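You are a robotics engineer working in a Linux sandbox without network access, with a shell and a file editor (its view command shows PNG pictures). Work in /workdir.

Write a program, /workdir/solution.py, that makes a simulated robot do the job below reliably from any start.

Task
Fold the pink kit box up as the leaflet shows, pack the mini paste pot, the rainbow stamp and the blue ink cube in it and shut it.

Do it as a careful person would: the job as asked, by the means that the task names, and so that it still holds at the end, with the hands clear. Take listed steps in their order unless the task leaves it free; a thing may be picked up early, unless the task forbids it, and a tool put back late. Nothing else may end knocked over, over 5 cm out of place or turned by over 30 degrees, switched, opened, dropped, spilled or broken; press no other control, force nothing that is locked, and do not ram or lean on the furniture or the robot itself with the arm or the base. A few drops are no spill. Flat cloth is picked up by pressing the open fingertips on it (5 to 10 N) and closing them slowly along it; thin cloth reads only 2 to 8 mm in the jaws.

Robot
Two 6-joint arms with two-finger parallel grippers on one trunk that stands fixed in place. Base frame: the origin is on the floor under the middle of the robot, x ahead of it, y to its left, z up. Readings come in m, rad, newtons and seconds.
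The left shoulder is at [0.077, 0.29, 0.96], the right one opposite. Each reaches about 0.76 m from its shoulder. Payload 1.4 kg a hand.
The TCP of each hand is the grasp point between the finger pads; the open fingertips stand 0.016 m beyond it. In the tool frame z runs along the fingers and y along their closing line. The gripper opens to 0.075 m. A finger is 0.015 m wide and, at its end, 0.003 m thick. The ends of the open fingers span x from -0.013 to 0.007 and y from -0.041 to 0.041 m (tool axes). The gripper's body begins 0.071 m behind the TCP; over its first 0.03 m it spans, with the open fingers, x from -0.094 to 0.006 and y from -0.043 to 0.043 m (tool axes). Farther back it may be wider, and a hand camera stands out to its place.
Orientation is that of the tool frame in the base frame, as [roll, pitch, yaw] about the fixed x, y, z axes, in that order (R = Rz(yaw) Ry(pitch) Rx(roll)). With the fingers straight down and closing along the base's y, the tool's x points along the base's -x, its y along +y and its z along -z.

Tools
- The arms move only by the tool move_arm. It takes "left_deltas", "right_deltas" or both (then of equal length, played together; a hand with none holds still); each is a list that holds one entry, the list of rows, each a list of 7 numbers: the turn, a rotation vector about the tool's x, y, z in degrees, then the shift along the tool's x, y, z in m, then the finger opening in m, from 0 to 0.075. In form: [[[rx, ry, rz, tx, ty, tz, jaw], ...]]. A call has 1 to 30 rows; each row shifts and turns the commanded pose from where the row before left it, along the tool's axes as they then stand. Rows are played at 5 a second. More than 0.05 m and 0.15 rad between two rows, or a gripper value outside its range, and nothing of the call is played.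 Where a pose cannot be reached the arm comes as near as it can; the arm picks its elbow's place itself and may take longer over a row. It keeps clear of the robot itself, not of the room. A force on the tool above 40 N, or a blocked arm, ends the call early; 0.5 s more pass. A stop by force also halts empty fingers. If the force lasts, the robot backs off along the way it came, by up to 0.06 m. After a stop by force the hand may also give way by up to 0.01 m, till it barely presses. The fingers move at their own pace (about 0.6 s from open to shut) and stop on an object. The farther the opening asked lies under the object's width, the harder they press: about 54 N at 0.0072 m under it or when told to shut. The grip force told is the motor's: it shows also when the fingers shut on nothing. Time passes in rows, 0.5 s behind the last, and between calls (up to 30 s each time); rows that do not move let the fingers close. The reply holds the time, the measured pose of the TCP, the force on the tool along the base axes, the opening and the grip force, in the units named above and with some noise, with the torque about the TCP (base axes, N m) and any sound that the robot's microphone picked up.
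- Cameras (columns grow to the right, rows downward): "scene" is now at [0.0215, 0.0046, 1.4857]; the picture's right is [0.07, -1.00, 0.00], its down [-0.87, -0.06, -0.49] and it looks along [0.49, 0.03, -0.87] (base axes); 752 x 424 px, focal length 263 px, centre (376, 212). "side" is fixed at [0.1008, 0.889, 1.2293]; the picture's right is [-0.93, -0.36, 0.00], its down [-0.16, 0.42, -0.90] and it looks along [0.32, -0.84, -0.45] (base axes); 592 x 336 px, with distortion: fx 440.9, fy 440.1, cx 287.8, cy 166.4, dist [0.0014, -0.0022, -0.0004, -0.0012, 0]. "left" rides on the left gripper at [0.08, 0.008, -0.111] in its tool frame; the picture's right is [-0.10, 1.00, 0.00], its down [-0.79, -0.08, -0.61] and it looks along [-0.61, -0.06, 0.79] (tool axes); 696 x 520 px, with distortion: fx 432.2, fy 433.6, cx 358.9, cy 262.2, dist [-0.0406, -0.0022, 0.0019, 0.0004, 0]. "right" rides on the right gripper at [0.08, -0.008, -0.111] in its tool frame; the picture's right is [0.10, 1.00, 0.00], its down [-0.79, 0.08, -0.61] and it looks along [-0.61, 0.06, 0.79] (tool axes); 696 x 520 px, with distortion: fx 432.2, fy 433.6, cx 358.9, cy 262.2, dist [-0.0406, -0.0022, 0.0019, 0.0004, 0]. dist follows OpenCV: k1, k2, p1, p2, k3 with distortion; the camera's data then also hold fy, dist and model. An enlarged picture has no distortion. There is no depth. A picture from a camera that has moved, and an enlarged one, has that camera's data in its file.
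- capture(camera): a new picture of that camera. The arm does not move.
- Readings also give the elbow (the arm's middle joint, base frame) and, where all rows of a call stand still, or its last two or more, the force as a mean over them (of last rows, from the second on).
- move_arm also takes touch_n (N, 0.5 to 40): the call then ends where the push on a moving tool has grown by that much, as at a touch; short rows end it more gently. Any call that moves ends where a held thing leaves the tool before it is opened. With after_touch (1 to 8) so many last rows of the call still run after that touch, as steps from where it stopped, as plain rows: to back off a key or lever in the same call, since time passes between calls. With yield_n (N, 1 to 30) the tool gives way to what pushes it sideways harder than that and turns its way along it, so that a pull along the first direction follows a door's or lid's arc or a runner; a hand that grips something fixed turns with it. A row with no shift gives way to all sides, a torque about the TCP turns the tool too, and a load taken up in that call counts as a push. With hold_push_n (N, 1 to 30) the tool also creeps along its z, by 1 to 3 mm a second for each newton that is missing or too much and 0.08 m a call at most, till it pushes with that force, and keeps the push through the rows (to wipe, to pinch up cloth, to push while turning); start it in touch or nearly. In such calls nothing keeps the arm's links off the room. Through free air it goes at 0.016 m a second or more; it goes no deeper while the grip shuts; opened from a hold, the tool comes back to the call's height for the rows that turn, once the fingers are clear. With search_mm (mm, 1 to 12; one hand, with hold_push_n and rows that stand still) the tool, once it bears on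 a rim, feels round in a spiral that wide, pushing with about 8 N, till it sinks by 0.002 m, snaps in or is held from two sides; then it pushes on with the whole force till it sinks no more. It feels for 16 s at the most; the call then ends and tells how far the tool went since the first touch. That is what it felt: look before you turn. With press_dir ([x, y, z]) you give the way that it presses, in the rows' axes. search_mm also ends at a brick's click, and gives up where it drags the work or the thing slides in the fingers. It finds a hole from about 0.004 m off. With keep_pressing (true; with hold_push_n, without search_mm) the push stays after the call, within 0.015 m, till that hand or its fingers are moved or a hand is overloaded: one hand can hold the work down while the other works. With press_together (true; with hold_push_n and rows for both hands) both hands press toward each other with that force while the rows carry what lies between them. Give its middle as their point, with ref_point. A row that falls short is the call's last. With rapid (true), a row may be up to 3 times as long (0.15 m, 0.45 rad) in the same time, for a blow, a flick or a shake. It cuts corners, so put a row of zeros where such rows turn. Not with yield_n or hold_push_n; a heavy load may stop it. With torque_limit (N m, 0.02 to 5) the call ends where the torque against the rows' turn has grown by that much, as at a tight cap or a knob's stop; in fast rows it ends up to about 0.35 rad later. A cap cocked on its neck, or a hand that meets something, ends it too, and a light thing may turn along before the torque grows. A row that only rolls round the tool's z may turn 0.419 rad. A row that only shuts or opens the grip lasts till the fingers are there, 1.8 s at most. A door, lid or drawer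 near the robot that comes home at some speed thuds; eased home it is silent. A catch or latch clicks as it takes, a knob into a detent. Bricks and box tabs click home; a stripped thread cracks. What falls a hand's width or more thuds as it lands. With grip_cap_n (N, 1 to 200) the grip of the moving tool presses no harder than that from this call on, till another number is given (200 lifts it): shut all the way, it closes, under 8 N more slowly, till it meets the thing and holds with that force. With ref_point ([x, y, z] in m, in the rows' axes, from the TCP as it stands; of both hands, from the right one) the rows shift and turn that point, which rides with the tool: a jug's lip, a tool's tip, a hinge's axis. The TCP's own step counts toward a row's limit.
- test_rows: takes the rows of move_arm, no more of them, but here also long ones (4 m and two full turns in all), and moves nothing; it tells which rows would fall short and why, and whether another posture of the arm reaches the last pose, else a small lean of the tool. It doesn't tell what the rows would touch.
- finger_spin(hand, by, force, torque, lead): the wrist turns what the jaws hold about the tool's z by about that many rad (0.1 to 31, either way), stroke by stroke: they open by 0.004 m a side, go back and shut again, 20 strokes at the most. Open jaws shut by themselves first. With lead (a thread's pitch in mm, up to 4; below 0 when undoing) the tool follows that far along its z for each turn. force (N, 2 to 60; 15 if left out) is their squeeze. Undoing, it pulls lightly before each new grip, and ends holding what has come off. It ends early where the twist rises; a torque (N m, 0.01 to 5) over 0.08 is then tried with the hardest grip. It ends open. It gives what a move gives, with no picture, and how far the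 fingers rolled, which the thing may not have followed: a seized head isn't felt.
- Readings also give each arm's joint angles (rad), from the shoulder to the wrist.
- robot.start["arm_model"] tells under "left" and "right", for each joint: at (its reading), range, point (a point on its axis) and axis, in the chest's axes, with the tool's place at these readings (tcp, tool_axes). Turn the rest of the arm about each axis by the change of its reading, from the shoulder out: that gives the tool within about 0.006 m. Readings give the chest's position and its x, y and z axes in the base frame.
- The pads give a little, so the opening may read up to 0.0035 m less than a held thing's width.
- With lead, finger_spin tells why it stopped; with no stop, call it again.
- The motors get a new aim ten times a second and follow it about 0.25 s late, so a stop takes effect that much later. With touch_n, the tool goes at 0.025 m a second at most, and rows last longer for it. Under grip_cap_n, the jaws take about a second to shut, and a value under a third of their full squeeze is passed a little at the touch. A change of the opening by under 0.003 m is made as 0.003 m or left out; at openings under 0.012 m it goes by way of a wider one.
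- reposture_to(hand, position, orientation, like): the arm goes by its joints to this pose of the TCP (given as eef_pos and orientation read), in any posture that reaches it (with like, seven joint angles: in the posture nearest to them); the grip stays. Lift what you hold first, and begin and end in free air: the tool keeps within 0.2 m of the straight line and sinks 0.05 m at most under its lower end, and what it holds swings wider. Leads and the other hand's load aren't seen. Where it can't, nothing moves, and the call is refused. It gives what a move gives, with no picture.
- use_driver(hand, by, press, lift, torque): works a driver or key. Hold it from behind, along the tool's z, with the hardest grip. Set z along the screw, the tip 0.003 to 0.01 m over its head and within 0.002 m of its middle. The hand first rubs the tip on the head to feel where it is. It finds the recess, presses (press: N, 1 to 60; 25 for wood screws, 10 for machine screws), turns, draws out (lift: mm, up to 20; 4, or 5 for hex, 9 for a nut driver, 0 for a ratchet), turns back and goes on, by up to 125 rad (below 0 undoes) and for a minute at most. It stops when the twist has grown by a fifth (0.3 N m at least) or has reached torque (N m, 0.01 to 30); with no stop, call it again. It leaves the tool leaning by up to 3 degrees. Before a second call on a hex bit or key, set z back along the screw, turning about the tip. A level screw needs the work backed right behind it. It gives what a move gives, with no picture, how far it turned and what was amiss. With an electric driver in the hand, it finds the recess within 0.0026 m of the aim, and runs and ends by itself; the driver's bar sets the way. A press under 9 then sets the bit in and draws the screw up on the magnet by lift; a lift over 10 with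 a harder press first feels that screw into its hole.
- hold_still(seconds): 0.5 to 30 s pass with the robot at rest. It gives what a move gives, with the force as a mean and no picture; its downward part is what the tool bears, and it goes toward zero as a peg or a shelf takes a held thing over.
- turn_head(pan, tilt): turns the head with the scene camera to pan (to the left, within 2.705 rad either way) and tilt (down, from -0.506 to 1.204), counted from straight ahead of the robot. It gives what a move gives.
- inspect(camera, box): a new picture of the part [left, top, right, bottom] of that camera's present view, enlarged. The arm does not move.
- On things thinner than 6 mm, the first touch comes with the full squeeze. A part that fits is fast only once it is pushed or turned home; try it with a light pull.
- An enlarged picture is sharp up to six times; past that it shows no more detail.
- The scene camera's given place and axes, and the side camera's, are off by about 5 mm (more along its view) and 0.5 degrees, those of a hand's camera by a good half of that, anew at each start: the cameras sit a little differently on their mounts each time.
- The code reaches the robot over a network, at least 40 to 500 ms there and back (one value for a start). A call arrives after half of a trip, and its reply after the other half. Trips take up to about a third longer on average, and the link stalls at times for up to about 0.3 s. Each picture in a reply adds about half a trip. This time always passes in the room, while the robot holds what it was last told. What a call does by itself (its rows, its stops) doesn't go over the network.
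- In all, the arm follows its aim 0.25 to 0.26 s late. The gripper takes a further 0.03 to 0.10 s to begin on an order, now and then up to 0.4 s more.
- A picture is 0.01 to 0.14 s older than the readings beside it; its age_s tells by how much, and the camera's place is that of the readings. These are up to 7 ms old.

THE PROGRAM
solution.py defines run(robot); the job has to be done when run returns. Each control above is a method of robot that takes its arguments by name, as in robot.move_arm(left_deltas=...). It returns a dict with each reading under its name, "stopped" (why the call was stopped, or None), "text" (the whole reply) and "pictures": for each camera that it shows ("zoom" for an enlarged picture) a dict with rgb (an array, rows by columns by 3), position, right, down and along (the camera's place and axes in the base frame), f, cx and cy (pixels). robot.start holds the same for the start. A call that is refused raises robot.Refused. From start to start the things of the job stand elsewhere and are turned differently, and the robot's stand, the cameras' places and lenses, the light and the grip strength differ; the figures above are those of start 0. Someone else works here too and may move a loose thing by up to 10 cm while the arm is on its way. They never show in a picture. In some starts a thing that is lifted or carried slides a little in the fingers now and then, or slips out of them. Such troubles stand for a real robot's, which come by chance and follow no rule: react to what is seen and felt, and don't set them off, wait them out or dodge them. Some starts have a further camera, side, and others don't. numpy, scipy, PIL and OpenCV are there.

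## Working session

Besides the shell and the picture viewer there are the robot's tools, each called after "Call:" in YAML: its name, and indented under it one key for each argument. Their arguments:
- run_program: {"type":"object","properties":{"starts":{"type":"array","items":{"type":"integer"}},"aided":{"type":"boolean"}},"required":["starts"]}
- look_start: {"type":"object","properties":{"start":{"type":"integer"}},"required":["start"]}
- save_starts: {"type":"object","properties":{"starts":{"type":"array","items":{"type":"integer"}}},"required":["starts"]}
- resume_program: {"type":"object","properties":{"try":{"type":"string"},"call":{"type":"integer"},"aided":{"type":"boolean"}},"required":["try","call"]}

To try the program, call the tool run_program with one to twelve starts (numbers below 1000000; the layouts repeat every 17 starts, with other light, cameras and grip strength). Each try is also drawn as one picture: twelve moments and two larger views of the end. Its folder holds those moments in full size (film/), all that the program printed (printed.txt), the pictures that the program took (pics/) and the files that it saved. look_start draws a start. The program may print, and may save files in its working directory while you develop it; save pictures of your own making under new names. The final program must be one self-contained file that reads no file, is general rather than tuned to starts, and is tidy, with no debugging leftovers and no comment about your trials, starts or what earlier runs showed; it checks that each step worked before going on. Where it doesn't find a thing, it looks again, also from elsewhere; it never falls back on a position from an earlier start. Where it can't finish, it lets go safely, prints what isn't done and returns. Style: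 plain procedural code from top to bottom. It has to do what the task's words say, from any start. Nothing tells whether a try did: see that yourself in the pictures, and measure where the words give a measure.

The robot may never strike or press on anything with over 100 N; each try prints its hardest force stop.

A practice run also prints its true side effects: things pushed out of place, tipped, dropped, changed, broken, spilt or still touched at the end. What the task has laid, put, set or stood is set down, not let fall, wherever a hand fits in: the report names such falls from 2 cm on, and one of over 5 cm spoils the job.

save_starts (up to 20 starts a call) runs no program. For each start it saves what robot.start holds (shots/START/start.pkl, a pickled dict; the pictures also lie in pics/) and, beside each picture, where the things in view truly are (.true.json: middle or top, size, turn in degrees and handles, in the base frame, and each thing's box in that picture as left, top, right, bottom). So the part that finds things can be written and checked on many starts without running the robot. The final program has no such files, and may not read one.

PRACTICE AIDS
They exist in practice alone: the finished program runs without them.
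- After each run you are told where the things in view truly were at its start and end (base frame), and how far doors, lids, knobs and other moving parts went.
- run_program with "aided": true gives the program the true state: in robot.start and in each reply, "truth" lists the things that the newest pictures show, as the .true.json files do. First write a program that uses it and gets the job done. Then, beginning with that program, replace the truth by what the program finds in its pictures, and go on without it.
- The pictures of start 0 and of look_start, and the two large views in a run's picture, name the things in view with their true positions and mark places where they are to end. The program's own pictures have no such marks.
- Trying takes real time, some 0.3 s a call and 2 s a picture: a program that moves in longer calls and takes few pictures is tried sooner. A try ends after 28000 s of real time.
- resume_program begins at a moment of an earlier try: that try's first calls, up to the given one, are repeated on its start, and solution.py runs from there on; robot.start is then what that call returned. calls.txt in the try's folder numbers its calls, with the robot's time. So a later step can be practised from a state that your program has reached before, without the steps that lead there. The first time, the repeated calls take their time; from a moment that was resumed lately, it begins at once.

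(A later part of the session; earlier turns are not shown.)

```bash
cd /workdir/dev; cat job1.py job2.py
```

```text
# ---- the sides --------------------------------------------------------------------------
def overhang(y):
    """How far the blank's near edge stands out over the board's rim."""
    return -BOARD[0] - tf(inv(S['board']) @ S['B'], np.stack([0 * y - 0.1332, y, 0 * y], -1))[..., 0]
def slide_blank(way):
    """Draw the blank toward the robot by its far edge."""
    B = S['B']; y, lean, out = grid(np.arange(-0.08, 0.095, 0.015), np.arange(0, 50, 6), [0.005, 0.008, 0.012]); jaw = 0.05
    R = B[:3, :3] @ turns(Y, -lean) @ DOWN; at = [0.004, 0, 0.016]; P = lambda x, z, aside=0: tf(B, np.c_[x + 0 * y, y + aside, z + 0 * y])
    G = np.stack([poses(R, P(0.1332 + out, 0.035), at), poses(R, P(0.1332 + out, 0), at), poses(R, P(0.1352 - way, 0), at)], 1)
    inside = np.minimum(on_board(P(0.1332 + out, 0, -jaw / 2)), on_board(P(0.1332 + out, 0, jaw / 2)))
    cost = lean / 30 + 15 * np.abs(y - 0.04) + 150 * (0.012 - out) + np.where(inside < 0.002, np.inf, 0)
    (i, score), h = min([(best(h, G, jaw, cost, cloud(PANELS), rival=[]), h) for h in H], key=lambda plan: plan[0][1])
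    if score == np.inf: raise Trouble('no hand reaches the far edge of the blank')
    G = G[i]; note('slide', h, way, y[i], lean[i], out[i]); rest(other(h)); travel(h, G[0], jaw); G = look_again('floor', h, 0.006) @ G; B = S['B']
    line(**{h: moved(G[1], 0.005 * Z)}); settle(h); line(**{h: [G[1]] * 3}, push={h: -4 * Z}); push = B[:3, :3] @ [-3, 0, -4]; goal = G[2]
    for _ in range(3):
        line(**{h: goal}, step=0.004, push={h: push}); short = (tf(here(h), at) - tf(G[2], at)) @ B[:3, 0]
        if short < 0.004: break
        goal = moved(goal, -min(short, 0.012) * B[:3, 0])
    line(**{h: [moved(here(h), 0.004 * Z)] * 2}); line(**{h: moved(aim(h), 0.04 * Z)}, step=0.02); S['B'] = moved(B, -way * B[:3, 0])
LIFT_JAW = 0.04
def lift_plan():
    """How the inner face of the right hand's outer finger can raise the near side by its overhanging edge: score, poses, lean, and the left hand's poses."""
    B = S['B']; y, lean, slant, flip = grid(np.arange(-0.06, 0.061, 0.02), [11, 16, 21], np.arange(-36, 37, 12), [0, 180])
    R = B[:3, :3] @ turns(Y, -lean) @ turns(X, slant) @ turns(Z, 90 + flip) @ DOWN; at = np.c_[0 * y + 0.001, -np.sign(R[:, :, 1] @ B[:3, 0]) * LIFT_JAW / 2, 0 * y + 0.0095]
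    t = np.radians((90 - lean)[:, None] * np.linspace(0, 1, 13)); x = -0.081 - 0.0525 * np.c_[np.full((len(y), 2), 1.15), np.cos(t)]; z = np.c_[0 * y + 0.04, 0 * y, 0.0525 * np.sin(t)] + 0.0005
    G = poses(R[:, None], tf(B, np.stack([x, y[:, None] + 0 * x, z], -1)), at[:, None])
    cost = (21 - lean) / 15 + np.abs(slant) / 30 + 10 * np.abs(y) + np.where(overhang(y) < 0.009, np.inf, 60 * np.maximum(0, 0.015 - overhang(y)))
    score, _, i, P = with_pin(['right'], G[:, [0, 1, 8, 14]], LIFT_JAW, cost, cloud(PANELS)); note('lift', score)
    return score, G[i], lean[i], P
def lift_near_side(G, lean, P):
    """The left hand holds the floor down; the right one presses on the near side's edge, lifts it by friction and takes it."""
    h = 'right'; travel(h, G[0], LIFT_JAW); travel('left', P[0], 0); G = look_again('floor', h, 0.006) @ G; B = S['B']; pin('left', P[1], 18)
    line(right=moved(G[1], 0.008 * Z)); settle(h); line(right=G[1], step=0.003)
    t = np.radians(np.linspace(0, 90 - lean, 13)); inward = np.minimum(7.5, 4.5 * np.tan(np.maximum(0, np.radians(68 - lean) - t))); round_ = np.minimum(2.8, 10 * t)
    F = np.c_[inward * np.cos(t) + round_ * np.sin(t), 0 * t, round_ * np.cos(t) - inward * np.sin(t)] @ B[:3, :3].T
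    line(right=G[2], step=0.002, push={h: F[0] / 3}); press(h, F[0], 3); line(right=list(G[3:]), step=0.02, push={h: F[1:]}); rep(h, 'up')
    S['ang']['left side'] = 90 - lean; deep = backed(G[-1], -0.02); line(right=deep, step=0.004, push={h: F[-1] / 2 + 2 * deep[:3, 2]}); rep(h, 'deep')
    across = np.sign(G[0, :3, 1] @ B[:3, 0]) * G[0, :3, 1]
    line(right=moved(deep, across * (0.001 - LIFT_JAW / 2)), step=0.0041, jaws={h: [0.032, 0.024, 0.016, 0, 0]}, push={h: F[-1] / 2})
    grip(h, 0, 200); took(h, 'left side'); rep(h, 'shut'); unpin('left'); rest('left')
def capture_motions(name, gain):
    """Motions in which open jaws come over a side's edge, steeper than it by `gain` degrees, and bend it up as they shut."""
    grips, along, slant = pinches(name, np.arange(-0.06, 0.061, 0.015), [0.04], np.arange(-50, 51, 10)); end = S['ang'][name] + gain
    edge = np.r_[np.array(PANELS[name][2]) * 0.1332, CARD / 2]; jaws = np.linspace(0.027 * np.tan(np.radians(gain)), 0, 6)
    E = tf(S['B'] @ fold(name, end - np.degrees(np.arctan(jaws / 0.027))), edge); F = S['B'] @ fold(name, end); G = moved((F @ grips)[:, None], E - E[-1] + F[:3, 2] * jaws[:, None] / 2)
    return np.concatenate([backed(G[:, :1], 0.045), G], 1), grips, np.abs(slant) / 35 + 10 * np.abs(along), jaws
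def capture_plan(name, hands, gains, states):
    """The best way to take a side and bring it through the states: score, hand, gain, poses and openings."""
    found = (np.inf,); near = [cloud([name, 'floor'])] * 3 + [cloud([name], *s) for s in states]; F = panel_path(name, states)
    for gain in gains:
        G, grips, cost, jaws = capture_motions(name, gain); P = np.concatenate([G[:, [0, 1, -1]], F @ grips[:, None]], 1); cost = cost + gain / 12
        for h in hands:
            if gain / 12 > found[0]: break
            i, score = best(h, P, np.r_[[jaws[0] + 0.016] * 2, np.full(1 + len(F), 0.004)], cost, near, 0.002, None if len(hands) == 1 else [], 30)
            if score < found[0]: found = (score, h, gain, G[i], jaws)
    return found
def capture(name, h, gain, G, jaws):
    """Take a side as planned."""
    travel(h, G[0], np.clip(jaws[0] + 0.016, 0.03, 0.075)); G = look_again(name, h, 0.01) @ G
    line(**{h: backed(G[1], 0.03)}); settle(h, 0.0015); line(**{h: G[1]}, step=0.006); settle(h, 0.002); rep(h, 'over')
    if gain > 5: line(**{h: list(G[1:])}, step=1, jaws={h: np.where(jaws < 0.012, 0, jaws)})
    grip(h, 0, 200); S['ang'][name] += gain; took(h, name); rep(h, 'captured')
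def tip_blank():
    """The right hand presses the overhanging edge down, so that the blank tips up and the left one can take the far side."""
    B = S['B']; out = overhang(np.array([-0.08, 0.08])).max(); deg = np.degrees(np.arcsin(0.008 / max(out, 0.012))) - 2; pivot = -BOARD[0] * X
    up = S['board'] @ poses(turns(Y, -deg), pivot, pivot) @ inv(S['board']) @ B; R, lean = stances(25); skip = ['left side', 'left front ear', 'left back ear']
    y, k = grid(np.arange(-0.07, 0.071, 0.02), range(len(R))); k = k.astype(int); P = np.c_[0 * y - 0.1285, y, 0 * y + CARD]
    G = poses(R[k, None], np.stack([tf(B, P) + 0.04 * Z, tf(B, P), tf(up, P), tf(B, P) + 0.03 * Z, tf(B, P) + [0.02, -0.15, 0.06]], 1) + 0.0035 * Z, BALL)
    G = G[choose('tip the blank up', 'right', G, 0, lean[k] / 20 + 200 * (out - overhang(y)) + 8 * np.abs(y + 0.03), [cloud(skip)] * 2 + [cloud(skip, up)] * 3)]
    travel('right', G[0], 0); look_again('floor', 'right', 0.004); line(right=moved(G[1], 0.006 * Z)); settle('right')
    line(right=[G[1], G[2]], step=0.002, push={'right': -3 * Z}); press('right', -6 * Z, 3); S['B'] = up; rep('right', 'tipped'); look('left')
    score, *plan = capture_plan('right side', ['left'], range(36, 69, 4), [state(ang={'right side': 75})]); note('capture', score, *plan[:2])
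    if score == np.inf: raise Trouble('the left hand finds no way to take the far side')
    capture('right side', *plan); press('right'); line(right=list(G[3:])); rest('right')
    follow([s for s in [state(B, {'right side': deg}) for deg in range(76, 130, 8)] if can_follow('left', [s])][:1] or [state()])
def first_side():
    """Slide the blank over the board's rim or, once it is there, get hold of one side: the near one by its edge, or else the far one by tipping it up."""
    score, *plan = lift_plan(); B = S['B']; way = 0.016 - overhang(np.array(-0.04))
    if score < 7: return lift_near_side(*plan)
    S['B'] = moved(B, -way * S['board'][:3, 0]); hopeless = way < 0.004 or lift_plan()[0] > 6; S['B'] = B
    if hopeless: way = 0.018 - overhang(np.array([-0.08, 0.08])).max()
    if hopeless and way < 0.003: tip_blank()
    else: slide_blank(way)
def footprint(boxes, names=PANELS):
    """Points of the table that the flat panels cover at these poses."""
    return np.vstack([tf(B, DOTS[n]) for B in boxes for n in names])[::2, :2]
def placement():
    """Where the box is best folded: before the robot, on the board, and clear of what stands about."""
    x, y, yaw = grid(np.arange(0.35, 0.46, 0.01), np.arange(-0.04, 0.2, 0.01), np.arange(18, 37, 3)); B = poses(turns(Z, yaw), np.c_[x, y, 0 * x + S['board'][2, 3]])
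    inside = on_board(tf(B, [[0.081, 0.02, 0], [-0.081, 0.02, 0], [0, -0.0845, 0], [0, 0.0845, 0]])).min(1)
    u, v, _ = tf(inv(S['board']) @ B, [[0.1222, 0.276, 0], [0.0615, 0.3422, 0], [0.1332, -0.14, 0], [0.1332, 0.14, 0], [-0.0615, 0.3422, 0]]).T
    P = tf(inv(B), [M[:3, 3] for M in S['things'].values()]); crowded = (nearest(P[..., :2], footprint([np.eye(4)])) < 0.041).sum(1)
    cost = 0.5 * crowded + ((x - 0.385) / 0.025) ** 2 + ((y - 0.05) / 0.04) ** 2 + ((yaw - 24) / 6) ** 2 + np.where((inside < 0.012) | (u.max(0) > 0.19) | (v.max(0) > 0.42), np.inf, 0)
    return B[cost.argmin()]
def carry(wall, B):
    """Take the box by a wall and set it down at B."""
    way = lambda: [state(C, {wall: max(S['ang'][wall], 75)}) for C in (moved(S['B'], 0.008 * Z), moved(B, 0.008 * Z), B)]
    for h in list(S['held']):
        if not can_follow(h, way()): bend(h, wall); rest(h); look(*H)
    h = hold(wall, way()); follow(way()); rep(h, 'placed')
def bend(h, name):
    """Turn the held side as far as the arm allows, bring it back to where it will stay, and let go."""
    for deg in range(144, 85, -6):
        if can_follow(h, [state(ang={name: a}) for a in (80, (80 + deg) / 2, deg)]): break
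    note('bend', deg); follow([state(ang={name: deg})], {h: -5 * Z}); rep(h, 'bent'); dwell(8 if deg > 130 else 2)
    follow([state(ang={name: max(62, 0.56 * deg)})], {h: -2 * Z}); let_go(h); S['ang'][name] = 0.56 * deg
def fold_side(name):
    """Take a side and turn it as far past upright as an arm can."""
    for end in (140, 125, 110):
        score, *plan = capture_plan(name, H, range(0, 49, 6), [state(ang={name: a}) for a in (90, (90 + end) / 2, end)])
        if score < 10: break
    else: raise Trouble('no hand finds a way to fold the ' + name)
    note('side', name, end, score, *plan[:2]); rest(other(plan[0])); capture(name, *plan); bend(plan[0], name); rest(plan[0])
def raised(name, deg, wall=None):
    """The state in which a panel lies where it is and the rest of the box is turned up about its crease; a held side stays upright."""
    ang = {**S['ang'], name: deg}; B = panel(name) @ inv(frames(np.eye(4), ang)[name])
    if wall: ang[wall] = 75 - 0.8 * deg
    return moved(B, max(0, S['board'][2, 3] - tf(B, DOTS['floor'])[:, 2].min()) * Z), ang
def prefold(name, wall):
    """Give the flat side its first bend: one hand holds it down while the other lifts the rest of the box by the other side."""
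    way = lambda most: [raised(name, a, wall) for a in np.linspace(S['ang'][name], most, 7)]
    def plan(hands, grips, cost):
        for most in (68, 60, 52, 44):
            G, near = hold_motions(wall, way(most)[2::2], grips); score, h, i, P = with_pin(hands, G, 0.012, cost, near, way(most)[2::2], name)
            if score < 7: break
        return score + (68 - most) / 6, h, G[i, 1], P, most
    (h, (_, held)), = S['held'].items(); score, _, G, P, most = plan([h], held[None], np.zeros(1))
    if score > 8: bend(h, wall); rest(h); look(*H); score, h, G, P, most = plan(H, *wall_grips(wall))
    if score == np.inf: raise Trouble('the hands find no way to lift the ' + name)
    g = other(h); kept = 0.52 * most; note('prefold', name, h, wall, score, most); rest(g); was = S['B']
    if h not in S['held']: grasp(h, wall, G)
    travel(g, P[0], 0); look_again(name, g); states = way(most); took(h, wall); unsure(name.replace('side', 'lid wing'))
    pin(g, moved(P[1], (S['B'] @ inv(was) @ P[1] - P[1])[:3, 3] * [1, 1, 0])); follow(states); rep(h, 'raised'); dwell(2)
    follow([s for s in states[-2::-1] if s[1][name] > kept] + [raised(name, kept, wall)]); unpin(g); rest(g)
    follow([(B, {**ang, name: kept}) for B, ang in states[::-1] if ang[name] < kept]); rep(h, 'down')
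def cleared(way):
    """Whether nothing stands in the way of the box, through these poses and later as a tray; else one thing is set aside."""
    zone = np.vstack([footprint([between(A, B, t) for A, B in zip(way, way[1:]) for t in np.linspace(0, 1, 4)], below('back wall') + ['floor'] if S['locked'] else PANELS),
                      footprint([tray_at(5), tray_at(20), tray_at(35)], below('back wall') + ['floor'])])
    for name in SIZES:
        if in_way(name, zone) and not (S['locked'] and inside(name)): set_aside(name, zone); return False
    return True
def start_sides():
    """Get hold of one side, carry the blank to its place by it, and give the other side its first bend."""
    flat, up = sorted(SIDES, key=S['ang'].get); place = S['place'] = placement(); down = S['ang'][up] < 25
    if not cleared([S['B'], moved(S['B'], -down * max(0, 0.02 - overhang(np.array(-0.04))) * S['board'][:3, 0]), place]): return
    if down: first_side()
    elif S['ang'][up] < 58: return fold_side(up)
    if down and not S['held']: return
    flat, up = sorted(SIDES, key=S['ang'].get); carry(up, place); prefold(flat, up)
    for h in list(S['held']): bend(h, up)
# ---- the ears ---------------------------------------------------------------------------------
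def sweep_motions(ear, end):
    """Motions in which shut fingers come down beside an ear of an upright side and push it round to `end`, low down so that the side stays put."""
    at, out, axis = crease(ear); deg = np.linspace(S['ang'][ear], end, 10); states = [state(ang={ear: a}) for a in deg]; F = panel_path(ear, states); n = F[:, :3, 2]; upward = axis * np.sign(F[0, 2, :3] @ axis)
    R, lean = stances(43, 8); r, k = grid([0.033, 0.041], range(len(R))); k = k.astype(int); R, lean = R[k, None], lean[k]
    face = np.swapaxes(tf(F, at + r[:, None] * out), 0, 1); rise = F[:, :3, :3] @ upward; face += rise * ((S['B'][2, 3] + 0.016 - face[..., 2]) / rise[:, 2])[..., None]
    x, y, z = (np.einsum('nsi,si->ns', R[..., i] + 0 * n, n) for i in range(3))
    shank = np.maximum(0.005 * x, -0.04 * x) + 0.009 * np.abs(y) - 0.034 * z; ball = face - np.maximum(0.005, shank)[..., None] * n; start = ball[:, :1] - 0.012 * n[0]
    G = poses(R, np.concatenate([start - 0.065 * R[..., 2], start, ball], 1), BALL); high = np.maximum(0, shank - 0.002)
    cost = lean / 40 + 50 * (0.041 - r) + 30 * high.max(1) + 200 * high[:, -2:].mean(1)
    return G, cost, n * np.minimum(1.2, (deg - deg[0]) / 25)[:, None], states
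def fold_ear(ear, end):
    """Push an ear well past its place and keep it there a while, as the other hand holds the box by its floor or its front wall."""
    G, cost, push, states = sweep_motions(ear, end); some = [0, 1, 5, 8, 11]; P = None; near = [cloud()] * 2 + [cloud([ear], *states[j - 2]) for j in some[2:]]
    if S['held']: h = 'left'; i, score = best(h, G[:, some], 0, cost, near, 0.002)
    else: score, h, i, P = with_pin(H, G[:, some], 0, cost, near, states[-1:], backing=PANELS[ear][0])
    if score == np.inf: raise Trouble('the hands find no way to fold the ' + ear)
    g = other(h); note('sweep', ear, h, score, cost[i]); was = S['B']
    if P is not None: rest(g)
    travel(h, G[i, 0], 0)
    if P is not None: travel(g, P[0], 0)
    look_again(PANELS[ear][0], h); G, _, push, states = sweep_motions(ear, end); G = G[i]; unsure(PANELS[ear][0])
    if P is not None: pin(g, moved(P[1], (S['B'] @ inv(was) @ P[1] - P[1])[:3, 3] * [1, 1, 0]))
    line(**{h: G[1]}); settle(h, 0.0015); line(**{h: list(G[2:])}, step=1, push={h: push}); rep(h, 'end'); bear(h, push[-1], unit(push[-1])); rep(h, 'borne'); dwell(5)
    back = [j for j in range(8, -1, -1) if states[j + 1][1][ear] > 0.56 * end - 8]
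    line(**{h: list(G[2:][back])}, step=1, push={h: push[back] * np.linspace(0.7, 0, len(back))[:, None]})
    S['ang'][ear] = 0.56 * end; line(**{h: backed(aim(h), 0.06)}, step=0.015)
    if P is not None: unpin(g)
    rest(h)
def refold(ear):
    """Fold a back ear once more, further, while the right hand holds the tray down."""
    hold('front wall', [state()], ['right']); follow([state()], {'right': -8 * Z}); fold_ear(ear, 166); follow([state()])
# ---- the loose things --------------------------------------------------------------------
def thing_grips(name):
    """Grips from above in a thing's own frame, how far askew each may be set on, their cost, the width between the fingers and the opening."""
    lie = S['lie'][name]; plain = is_round(name, lie); size = np.abs(LIES[name][lie][0][:3, :3]) @ SIZES[name]
    turn, lean, askew = grid(np.arange(0, 360, 15 if plain else 90), np.r_[-53, -50, np.arange(-48, 49, 6), 50, 53], [0] if plain else [-20, -10, 0, 10, 20])
    width = np.where(turn % 180, *size[:2]); place = S['things'][name][:3, 3]; height = 0.013 + max(0, S['board'][2, 3] - place[2]) * (on_board(place) > -0.05); R = turns(Z, turn) @ turns(Y, lean) @ DOWN
    G = poses(R, height * Z - 0.012 * R[:, :, 2] * [1, 1, 0] * (np.abs(lean)[:, None] > 45), [-0.001, 0, 0.008])
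    return G, poses(turns(Z, askew), 0 * G[:, :3, 3]), np.abs(lean) / 20 + np.abs(askew) / 12 + 50 * np.maximum(0, width - 0.035), width, width + 0.024 + 0.0004 * np.abs(askew)
def shift_plan(name, spots, cost, high):
    """The best way to pick a thing up, lift it so high and set it on one of the spots: score, hand, poses for both ends, width and opening, and its new place."""
    grips, askew, price, width, jaw = thing_grips(name); near = cloud([name]); G = level(S['things'][name], 0.012 * Z) @ askew @ grips; found = (np.inf,)
    G = np.stack([moved(backed(G, 0.02), (high - 0.015) * Z), backed(G, 0.045), G], 1)
    for h in H:
        ok = np.flatnonzero(room(h, G).min(1) > 0.07); ok = ok[np.argsort(price[ok])[:80]]; scores = price[ok] + np.array([best(h, G[i:i + 1], jaw[i], 0, near, 0.002, [])[1] for i in ok])
        for first, i in sorted(zip(scores, ok))[:14]:
            if first >= found[0]: break
            P = spots @ grips[i]; P = np.stack([moved(P, high * Z), P], 1); j, score = best(h, P, width[i] + 0.014, cost, near, 0.004, [], 20)
            if first + score < found[0]: found = (first + score, h, G[i], P[j], width[i], min(0.075, jaw[i]), spots[j])
    return found
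def bring(h, start, above, G):
    """Carry what a hand holds through `start` and `above`, and lower it to G."""
    line(**{h: start}, step=0.015); travel(h, above); line(**{h: moved(G, 0.008 * Z)}, step=0.015); settle(h, 0.002); line(**{h: moved(G, -0.002 * Z)}, step=0.004); rep(h, 'put')
def shift_thing(name, spots, cost, high, worst=np.inf):
    """Pick a thing up and set it on one of the spots, or back where it was if that fails; says whether there was a good enough way to."""
    for _ in range(4):
        score, *plan = shift_plan(name, spots, cost, high); was, lie = S['things'][name], S['lie'][name]
        if score >= worst: return False
        h, G, P, width, jaw, spot = plan; note('move', name, lie, h, score, np.degrees(np.arccos(-G[2, 2, 2])), spot[:2, 3].round(2))
        rest(other(h)); travel(h, G[1], jaw); look_again(name, h, 1); G = level(S['things'][name], 0.012 * Z) @ inv(level(was, 0.012 * Z)) @ G
        if (np.array(apart(was, S['things'][name])) < [0.008, 15]).all() and (lie == S['lie'][name] or S['again'] > 2): break
    else: raise Trouble('the %s does not stay where it was seen' % name)
    line(**{h: backed(G[2], 0.028)}); settle(h, 0.0015); line(**{h: G[2]}, step=0.007); settle(h, 0.002); grip(h, 0, 15); rep(h, 'grip')
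    if gap(h) < 0.012 or abs(gap(h) - width - 0.002) > 0.009 + 0.003 * S['again']: lose(name); raise Trouble('the %s is not well in the grip' % name)
    was = S['things'].pop(name); S['aloft'].add(name); S['carrying'] = True
    if not attempt(bring, h, G[0], *P):
        spot, P = was, G[::2]
        if gap(h) > 0.012: attempt(bring, h, moved(aim(h), 0.01 * Z), *P)
    S['carrying'] = False; S['things'][name] = spot
    if gap(h) < 0.012: S['things'][name] = moved(was, (here(h) - was)[:3, 3] * [1, 1, 0]); lose(name); raise Trouble('the %s has slipped out of the fingers' % name)
    grip(h, min(0.075, gap(h) + 0.014), 200); S['aloft'].discard(name); line(**{h: P[0]}, step=0.015)
    return True
def in_way(name, zone):
    return nearest(S['things'][name][:2, 3], zone) < 0.04
def others(name):
    return [M[:2, 3] for n, M in S['things'].items() if n != name]
def set_aside(name, zone):
    """Move a thing to a handy place on the board, away from the points `zone`."""
    spots = resting(*grid(np.arange(-0.135, 0.136, 0.015), np.arange(-0.375, 0.1, 0.015), np.arange(0, 360, 30))); P = spots[:, :2, 3]
    free, away = nearest(P, zone), nearest(P, others(name)); k = (free > 0.05) & (away > 0.06); far = nearest(P, [S['arm'][h]['point'][0, :2] for h in H])
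    if not shift_thing(name, spots[k], 25 * np.maximum(0, [0.09 - free, 0.09 - away, far - 0.42]).sum(0)[k], 0.055): raise Trouble('no hand finds a way to move the ' + name)
def inside(name):
    return name not in S['missing'] and np.abs(tf(inv(S['B']), S['things'][name][:3, 3]))[:2].max() < 0.075
def packed(name):
    """Whether a thing is seen in the tray and was set down there by hand."""
    return inside(name) and name not in S['aloft']
def pack():
    """Put the next thing into the tray, or first bring it nearer if no hand can do that in one go; one that has fallen in is set down anew."""
    name = min((name for name in SIZES if not packed(name)), key=lambda name: not inside(name))
    x, y, yaw = grid([-0.033, 0.033], [-0.028, 0.036], np.arange(0, 360, 15)); spots = S['B'] @ poses(turns(Z, yaw), np.c_[x, y, 0 * x + CARD])
    away = nearest(spots[:, :2, 3], others(name)); cost = np.abs((yaw + 45) % 90 - 45) / 60 + np.where(away > 0.052, 0, np.inf)
    if shift_thing(name, spots, cost, 0.085, 8 if inside(name) else 4.5 + S['again']): return
    if inside(name): S['aloft'].discard(name)
    else: set_aside(name, cloud(SIZES)[:-1, :2])
def find_missing():
    """Go over the board with the hand cameras until all things have been seen."""
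    for u, v in ((-0.09, -0.24), (-0.09, -0.35), (0.09, -0.35), (0.09, -0.24), (0, -0.08), (0, 0.1), (0, 0.3)):
        h = 'right' if v < 0 else 'left'
        if S['missing']: rest(other(h)); attempt(view, h, tf(S['board'], [u, v, 0]))
    if S['missing']: raise Trouble('the %s is nowhere to be seen' % ' and the '.join(S['missing']))
```

View /workdir/runs/073_start3067/film.png

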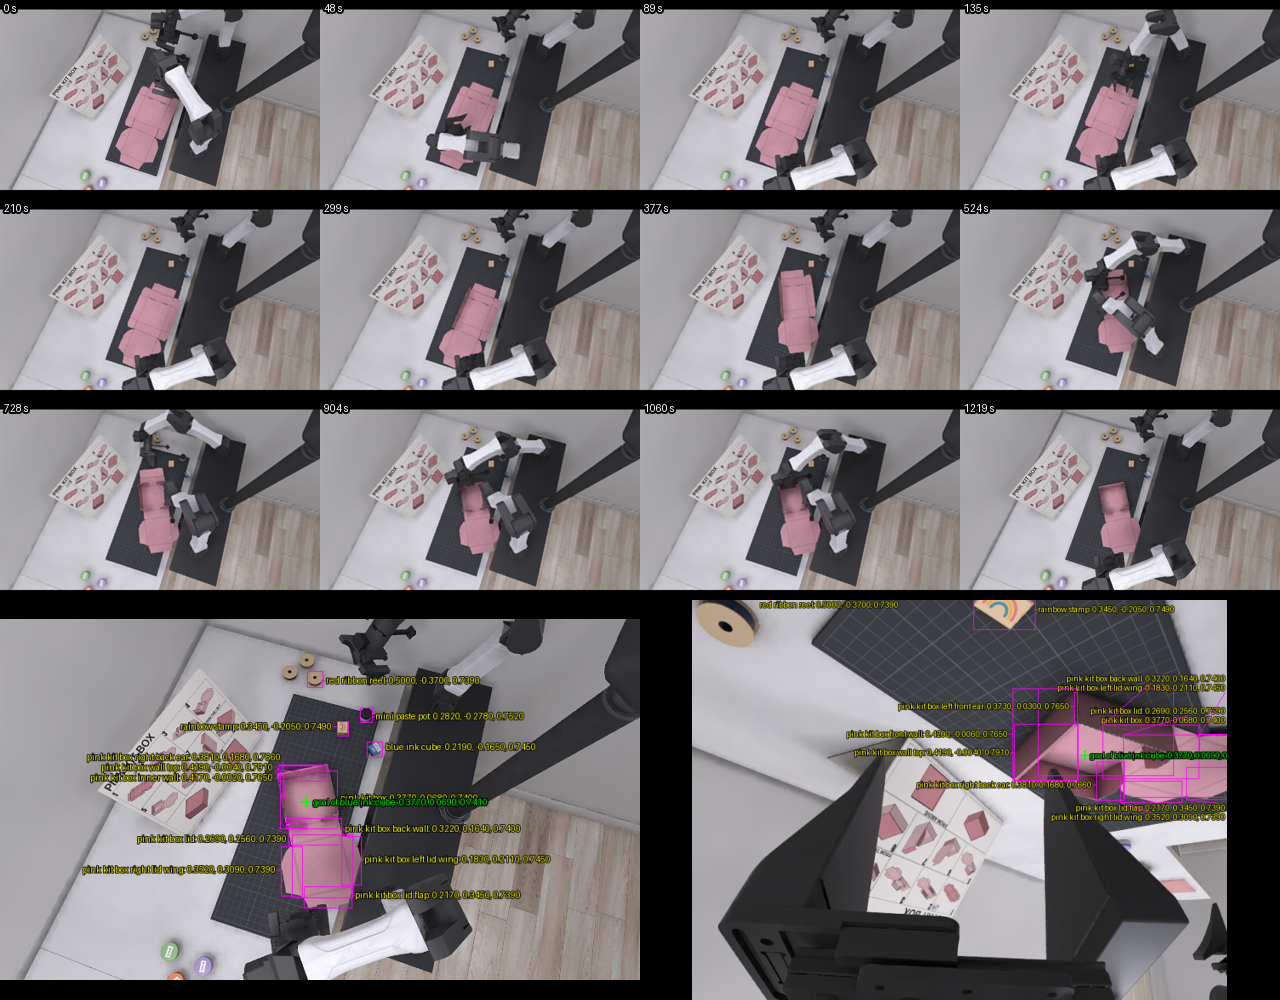

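```bash
cd /workdir/dev; cat job3.py job5.py main.py; cat fresh.txt; cat ../mk.sh ../lg.sh; ls ../runs/073_start3067/pics | grep png | tr '\n' ' '
```

```text
# ---- the front wall -----------------------------------------------------------------------
def on_face(name, ang, r):
    """The point of a panel's outer face that lies r from the middle of its crease, in the box's frame."""
    at, out, _ = crease(name)
    return tf(frames(np.eye(4), {**S['ang'], **ang})[name], at + r * out - CARD / 2 * Z)
def leaning(point, lean):
    """A tool that stands on a point and leans toward the box's front, with its fingers shutting across the front wall."""
    return poses(turns(X, lean) @ DOWN, point)
def variants(P):
    """The motion P shifted along the wall, slanted and turned about, with the cost of each."""
    along, slant, flip = grid([-0.04, -0.02, 0, 0.02], np.arange(-30, 31, 10), [0, 180])
    G = moved(np.array(P) @ poses(turns(Y, slant) @ turns(Z, flip), np.zeros((len(flip), 3)), [0.001, 0, 0.015])[:, None], along[:, None, None] * X)
    return S['B'] @ G, 15 * np.abs(along) + np.abs(slant) / 20
def rolled(a, b):
    """The angles of the front wall's three panels when it stands at a and the inner wall is turned against it by b."""
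    top = min(0.85 * b, 97)
    return {'front wall': a, 'wall top': top, 'inner wall': b - top}
def front_angles():
    """The front wall's angle, and the inner wall's against it."""
    return S['ang']['front wall'], S['ang']['wall top'] + S['ang']['inner wall']
def roll_motions():
    """Shut fingers push the front wall up and roll the inner wall over it."""
    a, b = front_angles(); steps = [(t, b) for t in np.linspace(a, 72, 4)] + [(90, t) for t in np.linspace(b, 150, 9)]
    P = [leaning(on_face('inner wall', rolled(a, b), 0.02), np.interp(b, [20, 150], [55, 12])) for a, b in steps]; P = [moved(P[0], [0, -0.045, 0.04]), moved(P[0], [0, -0.045, -0.003])] + P
    b = np.radians([0, 0] + [b for _, b in steps]); push = np.c_[0 * b, np.cos(b), -np.sin(b)] * np.interp(range(len(b)), [2, 3, 6, 8], [0, 1.2, 1.2, 8])[:, None]
    return *variants(P), push @ S['B'][:3, :3].T
def squeeze_motions(a):
    """One finger pushes the front wall up; the other then draws the inner wall down against it."""
    P = [leaning(on_face('front wall', rolled(t, 0), 0.03), np.interp(t, [a, 90], [max(38, 92 - a), 38])) @ poses(np.eye(3), 0.035 * Y) for t in np.linspace(a, 90, 4)]; jaws = [0.07] * 6
    P = [backed(moved(P[0], -0.008 * Y), 0.06), moved(P[0], -0.008 * Y)] + P
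    for b, r, low in ((80, 0.033, 0.03), (95, 0.033, 0.028), (110, 0.033, 0.026), (125, 0.034, 0.024), (140, 0.034, 0.022), (155, 0.035, 0.02), (168, 0.035, 0.018)):
        inner, outer = on_face('inner wall', rolled(90, b), r), on_face('front wall', rolled(90, b), low); span = inner - outer
        P.append(leaning((inner + outer) / 2, np.degrees(np.arctan2(span[2], span[1])))); jaws.append(np.linalg.norm(span))
    return *variants(P), np.array(jaws)
def roll_front():
    """The left hand braces the near side; the right one rolls the inner wall over, squeezes it shut and seats its tabs."""
    h = 'right'; wall = 'left side'; a, b = front_angles(); fresh = b < 70; Q, cost, jaws = squeeze_motions(50 if fresh else min(a, 88)); rival = []
    if fresh:
        G, price, push = roll_motions(); some = [0, 1, 2, 6, 9, 12, 14]; G = G[choose('roll the inner wall', h, G[:, some], 0, price, [cloud()] + [cloud(FRONT)] * 6, 0.002, [])]
        cost = cost + np.abs(postures(h, Q[:, -1]) - postures(h, G[-1]))[:, 5]; rival = [swept(h, G[some], 0)]
    i = choose('squeeze the front wall', h, Q, jaws, cost, cloud(FRONT), 0.002, []); rival = np.vstack(rival + [swept(h, Q[i, ::2], jaws[::2])])
    grips, cost = wall_grips(wall); P, near = hold_motions(wall, [state(ang={wall: 89.5})], grips)
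    j = choose('brace', 'left', P, 0.012, cost + 30 * np.maximum(0, 0.03 - grips[:, 1, 3]), near, 0.002, rival)
    rest(h); was = S['B']; grasp('left', wall, P[j, 1]); follow([state()], {'left': -12 * Z})
    if fresh: roll(h, inv(was) @ G, push @ was[:3, :3])
    else: brace()
    squeeze(h, i); seat(h); let_go('left')
def brace():
    """Bring the held near side upright and press the box down by it."""
    follow([state(ang={'left side': 89.5})], {'left': -12 * Z}); rep('left', 'braced')
def roll(h, G, push):
    """Roll the inner wall over by the motion G, with these pushes (both in the box's frame)."""
    travel(h, S['B'] @ G[0], 0); look_again('floor', h, 0.008); G, push = S['B'] @ G, push @ S['B'][:3, :3].T
    line(right=G[1]); settle(h, 0.002); line(right=list(G[2:6]), step=1, push={h: push[2:6]}); rep(h, 'up'); brace()
    for k in range(6, len(G), 3): line(right=list(G[k:k + 3]), step=1, turn=20, push={h: push[k:k + 3]})
    bear(h, push[-1], unit(push[-1])); rep(h, 'borne'); dwell(2)
    line(right=list(G[-2:-6:-1]), step=1, turn=20, push={h: push[-2:-6:-1] * [[0.6], [0.4], [0.2], [0]]}); line(right=moved(G[-5], 0.05 * Z), step=0.015); rep(h, 'off')
    S['ang'].update({**rolled(50, 85), 'right side': max(84, S['ang']['right side'])})
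def squeeze(h, i):
    """Straddle the rolled front wall, push it upright and draw the inner wall down against it."""
    plan = lambda: squeeze_motions(min(S['ang']['front wall'], 88)); Q, _, jaws = plan(); travel(h, Q[i, 0], jaws[0]); look_again('floor', h, 0.008)
    if front_angles()[1] < 60: raise Trouble('the inner wall has not rolled over')
    Q = plan()[0][i]; line(right=Q[1]); settle(h, 0.002); rep(h, 'at'); inward = S['B'][:3, 1]
    line(right=list(Q[2:6]), step=1, turn=20, push={h: np.outer([0, 2, 3, 4], inward)}); rep(h, 'up')
    for k in range(6, len(Q)): line(right=Q[k], step=0.006, jaws={h: jaws[k]}, push={h: 3 * inward - np.interp(k, [6, 9, 12], [1, 4, 1]) * Z})
    rep(h, 'squeezed'); S['ang'].update(dict.fromkeys(FRONT + SIDES, 90)); unsure(*FRONT, *SIDES); mark('squeezed')
def seat(h):
    """Squeeze the doubled wall shut and draw its inner half down with a light grip; if the tabs do not click, press on its top."""
    S['heard'] = ''; grip(h, 0, 200); dwell(1); rep(h, 'shut'); took(h, 'front wall'); press(h)
    grip(h, 0, 12); dwell(1); press(h, -12 * Z, 3); A = aim(h); press(h, -22 * Z, 3); dwell(1); rep(h, 'down')
    press(h, rows=3); grip(h, 0.02, 200); rep(h, 'open'); del S['held'][h]
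    top = poses(A[:3, :3], tf(A, TIP) + (S['B'][2, 3] + 0.054 - tf(A, TIP)[2]) * Z + 0.001 * S['B'][:3, 1], TIP); line(right=moved(top, 0.012 * Z), step=0.015)
    for force in (18, 28):
        if 'click' in S['heard']: break
        grip(h, 0); settle(h, 0.001); line(right=top, step=0.004); press(h, -force * Z, 4); dwell(1); rep(h, 'pressed'); press(h, rows=3); line(right=moved(top, 0.012 * Z))
    line(right=moved(top, 0.04 * Z), step=0.015); S['locked'] = 'click' in S['heard']
def raise_front():
    """Give the flat front wall its first bend by tipping the box onto it, then roll it."""
    if S['ang']['front wall'] < 15:
        way = lambda: [raised('front wall', a) for a in np.linspace(S['ang']['front wall'], 48, 7)]
        h = hold('left side', way()[3::3], H, -0.03); states = way(); follow(states, {h: -4 * Z}); rep(h, 'raised'); dwell(2)
        follow([(B, {**ang, 'front wall': max(24, ang['front wall'])}) for B, ang in states[-2::-1]]); rep(h, 'down'); hands_off(); look(*H)
    roll_front()
# ---- the job ---------------------------------------------------------------------------------
def find_blank():
    """Bring the hands out of the way, and find the flat blank and the board; if the scene camera alone does not show where, the hands' cameras help."""
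    ahead = poses(np.eye(3), np.array([0.4, 0.1, 0.74])); S['ang'] = dict(FLAT); S['scene fix'] = np.eye(4)
    for h in H: swing(h, [posture(h, REST[h])], 0.075)
    for hands, about in (((), False), ((), True), (H, False), (H, True)):
        if not about: S['B'], S['board'] = ahead, moved(ahead, 0.2 * X)
        S['scene'] = call('capture', camera='scene')['pictures']['scene']; views = [prepare('scene', S['scene'], camera_pose(S['scene']))] + [hand_view(h) for h in hands]
        S['board'] = S['B'] = search_box(views, S['B'] @ poses(turns(Z, 180), 0.15 * Y), 0.3, 40) if about else search_box(views, S['B'], 0.3, 180)
        v = scene_view(tf(S['B'], np.c_[tuple(grid([-0.2, 0.2], [-0.4, 0.42], [0]))])); given = v['M']; S['B'] = slide_to_fit([v], S['B'], FLAT, 0.008)
        if fit_camera(v, 0.02, 0.03, (8, 4, 2, 2)) is not None: break
    else: raise Trouble('the flat blank is not to be seen')
    lift = given[:3, 3] - v['M'][:3, 3]; v['M'] = moved(v['M'], lift); S['board'] = S['B'] = moved(S['B'], lift); S['scene fix'] = v['M'] @ inv(given)
    find_board([slim(v)])
def lookouts(h, n):
    """Widely different postures, well above the board, from which a hand's camera sees the blank."""
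    rng = np.random.default_rng(0); G, way = view_poses(h, S['B'][:3, 3], rng.uniform(0.23, 0.32, (len(stances(49)[0]), 1)))
    G = moved(G, rng.uniform(-1, 1, (len(G), 3)) * [0.04, 0.07, 0]); Q = postures(h, G); Q = Q[(way[:, 2] < -0.72) & (room(h, G) > 0.1) & (G[:, 2, 3] > S['B'][2, 3] + 0.09)]
    Q = Q[clearance(h, Q, 0.075, cloud(), rival_of(h)) > 0.04]; weight = [2, 2, 2, 1.5, 1.5, 1]; picked = [cdist(Q * weight, [Q.mean(0) * weight]).argmin()]
    while len(picked) < n: picked.append(cdist(Q * weight, Q[picked] * weight).min(1).argmax())
    return fk(S['arm'][h], Q[picked[:1] + sorted(picked[1:], key=lambda i: Q[i, 5])])
def calibrate():
    """Learn how the arms truly stand, by looking at the blank with each hand's camera; a hand starts anew if the blank was moved meanwhile."""
    seen = {h: [] for h in H}; first = S['scene fix']; views = []
    for h in H:
        for _ in range(3):
            seen[h], own, a = [], [], S['arm'][h]
            for G in [REST[h], *lookouts(h, 10)]:
                try: travel(h, G, 0.075)
                except Trouble: continue
                v = hand_view(h); v['M'] = S['B'] @ inv(slide_to_fit([v], S['B'], FLAT, 0.032)) @ v['M']; weights = fit_camera(v, 0.07, 0.03, (24, 16, 8, 4, 2, 2))
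                if weights is None: note('no fit'); continue
                v['M'] = inv(S['scene fix']) @ v['M']; seen[h].append((a['read'], a['give'], v['M'], weights)); own.append(slim(v)); fit_arms(seen, first)
            hands_off(); was = S['B']; fit_box([scene_view(cloud()[:-1])])
            if len(own) > 5 and apart(was, S['B'])[0] < 0.003: break
            a['error'] = np.zeros(18); take(S['r']); a['aim'] = a['q']
        else: raise Trouble('the %s camera does not see the blank' % h)
        views += own
    share = find_board([{**v, 'M': S['scene fix'] @ v['M']} for v in views]); note('board', share)
    if share < 0.3: raise Trouble('the board is not to be seen')
    look(*H)
def get_ready():
    """Find the work and calibrate the arms on it."""
    find_blank(); calibrate()
def release(h):
    """Take a hand off whatever it holds or presses on."""
    a = S['arm'][h]
    if h in S['held']: return let_go(h)
    if a['push'].any(): press(h)
    if hand_gap(aim(h), a['jaw'], cloud()) < 0.012: grip(h, min(0.075, gap(h) + 0.02 * (gap(h) > 0.0005)), 200); leave(h)
def hands_off():
    """Ease off, set the box down, let go and bring both hands to rest."""
    for h in sorted(H, key=lambda h: h in S['held']): attempt(release, h)
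    for h in sorted(H, key=lambda h: -aim(h)[2, 3]):
        if not attempt(rest, h): attempt(leave, h); attempt(rest, h)
def astray():
    """Whether the box has got far from where it is worked on; if so, it is brought back."""
    place, wall = (tray_at(np.clip(np.degrees(rv(S['B'])[2]), 5, 25)), 'front wall') if S['locked'] else (S['place'], max(SIDES, key=S['ang'].get))
    if S['held'] or S['ang']['back wall'] > 80 or (np.array(apart(S['B'], place)) < [0.04 + 0.04 * S['locked'], 12]).all(): return False
    if cleared([S['B'], place]): carry(wall, place)
    return True
def ensure(what, done, tries, step, *arguments):
    """Do a step, take the hands away and look, until it is seen to be done; each new try goes a somewhat different way."""
    def go():
        if S['missing']: find_missing()
        elif step is start_sides or not astray(): step(*arguments)
    S['again'] = 0
    for _ in range(tries):
        if done(): break
        note('==', what); went_well = attempt(go); S['again'] += not went_well or step not in (start_sides, pack)
        if not went_well: unsure(*HINGES)
        hands_off(); attempt(look, *H)
    if not done(): raise Trouble('could not ' + what)
    mark(what)
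def past(name, deg, slack=0):
    """A check that a panel stands at more than an angle; it asks for less after each try."""
    return lambda: S['ang'][name] > deg - slack * S['again']
def is_shut():
    """Whether the lid is down with its wings and flap turned in."""
    return all(S['ang'][name] > deg for name, deg in (('back wall', 82), ('lid', 86), ('flap', 45), ('left lid wing', 45), ('right lid wing', 45)))
def steps():
    """The job: what each step is to do, the check for it, how often it may be tried, and the step itself."""
    return [('give both sides their first bend', lambda: min(S['ang'][n] for n in SIDES) > 20, 14, start_sides),
            *[('fold the ' + n, past(n, 76, 1), 4, fold_side, n) for n in SIDES],
            *[('fold the ' + n, past(n, 72, 2), 4, fold_ear, n, 145) for n in ('right front ear', 'right back ear', 'left front ear', 'left back ear')],
            ('roll and lock the front wall', lambda: S['locked'], 5, raise_front),
            *[('set the %s square' % n, past(n, 86, 2), 4, refold, n) for n in ('right back ear', 'left back ear')],
            *[('fold the ' + n, past(n, deg, 2), 4, twist, n) for n, deg in (('right lid wing', 90), ('left lid wing', 90), ('flap', 54))],
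            ('pack the pot, the stamp and the cube', lambda: all(map(packed, SIZES)), 16, pack),
            ('shut the lid', is_shut, 4, shut_lid)]
def do_job(todo):
    """Work the steps off; those that cannot be done stay on the list."""
    while todo and attempt(ensure, *todo[0]): todo.pop(0)
def run(robot):
    """Do the job, or take the hands away and say what is left."""
    setup(robot); todo = steps()
    if attempt(get_ready) or attempt(get_ready): do_job(todo)
    if todo: hands_off(); print('Not done:', '; '.join(step[0] for step in todo))
def run(robot):
    guard(lambda: (begin(robot, 'l', reps=['shut', 'open', 'pressed', 'shown', 'turned', 'borne', 'off']), do_job(steps())))
#!/bin/bash
# usage: mk.sh [outfile] < body
o=${1:-solution.py}
(cd dev; cat core.py ctl.py geo.py see.py cal.py things.py act.py job?.py dbg.py; cat) > $o; python3 -m py_compile $o
#!/bin/bash
# lg.sh tag : short digest of the logs
for f in /workdir/data/log_$1*.txt; do echo "-- $(basename $f .txt)"; grep -E "BAD|Trouble|TROUBLE|STOP|HEARD|Error|gauge" $f | cut -c1-${2:-130}; grep "^OK" $f | tail -1 | cut -c1-150; done
000_left.png 000_right.png 000_scene.png 000_side.png 005_scene.png 006_zoom.png 008_left.png 011_left.png 014_left.png 016_left.png 019_left.png 023_left.png 026_left.png 029_left.png 032_left.png 034_left.png 037_left.png 041_zoom.png 044_right.png 047_right.png 050_right.png 052_right.png 055_right.png 058_right.png 062_right.png 064_right.png 067_right.png 071_right.png 073_right.png 077_zoom.png 078_zoom.png 079_left.png 080_right.png 083_zoom.png 084_right.png 086_zoom.png 087_left.png 088_right.png 092_zoom.png 093_left.png 105_zoom.png 106_left.png 107_right.png 111_zoom.png 112_right.png 121_zoom.png 122_left.png 127_zoom.png 128_left.png 153_zoom.png 154_left.png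 155_right.png 158_zoom.png 159_left.png 171_zoom.png 172_right.png 194_zoom.png 195_left.png 196_right.png 200_zoom.png 201_left.png 219_zoom.png 220_left.png 221_right.png 227_zoom.png 228_right.png 248_zoom.png 249_left.png 250_right.png 257_zoom.png 258_left.png 274_zoom.png 275_left.png 276_right.png 281_zoom.png 282_right.png 301_zoom.png 302_left.png 303_right.png 310_zoom.png 311_left.png 330_zoom.png 331_left.png 332_right.png 335_zoom.png 336_right.png 350_zoom.png 351_left.png 352_right.png 355_zoom.png 356_left.png 367_zoom.png 368_right.png 385_zoom.png 386_right.png 431_zoom.png 432_left.png 433_right.png 436_zoom.png 437_left.png 447_zoom.png 448_right.png 503_zoom.png 504_left.png 505_right.png 508_zoom.png 509_left.png 522_zoom.png 523_right.png 568_zoom.png 569_left.png 570_right.png 575_zoom.png 576_left.png 587_zoom.png 588_right.png 636_zoom.png 637_left.png 638_right.png 642_zoom.png 643_left.png 656_zoom.png 657_right.png 709_zoom.png 710_left.png 711_right.png 
```

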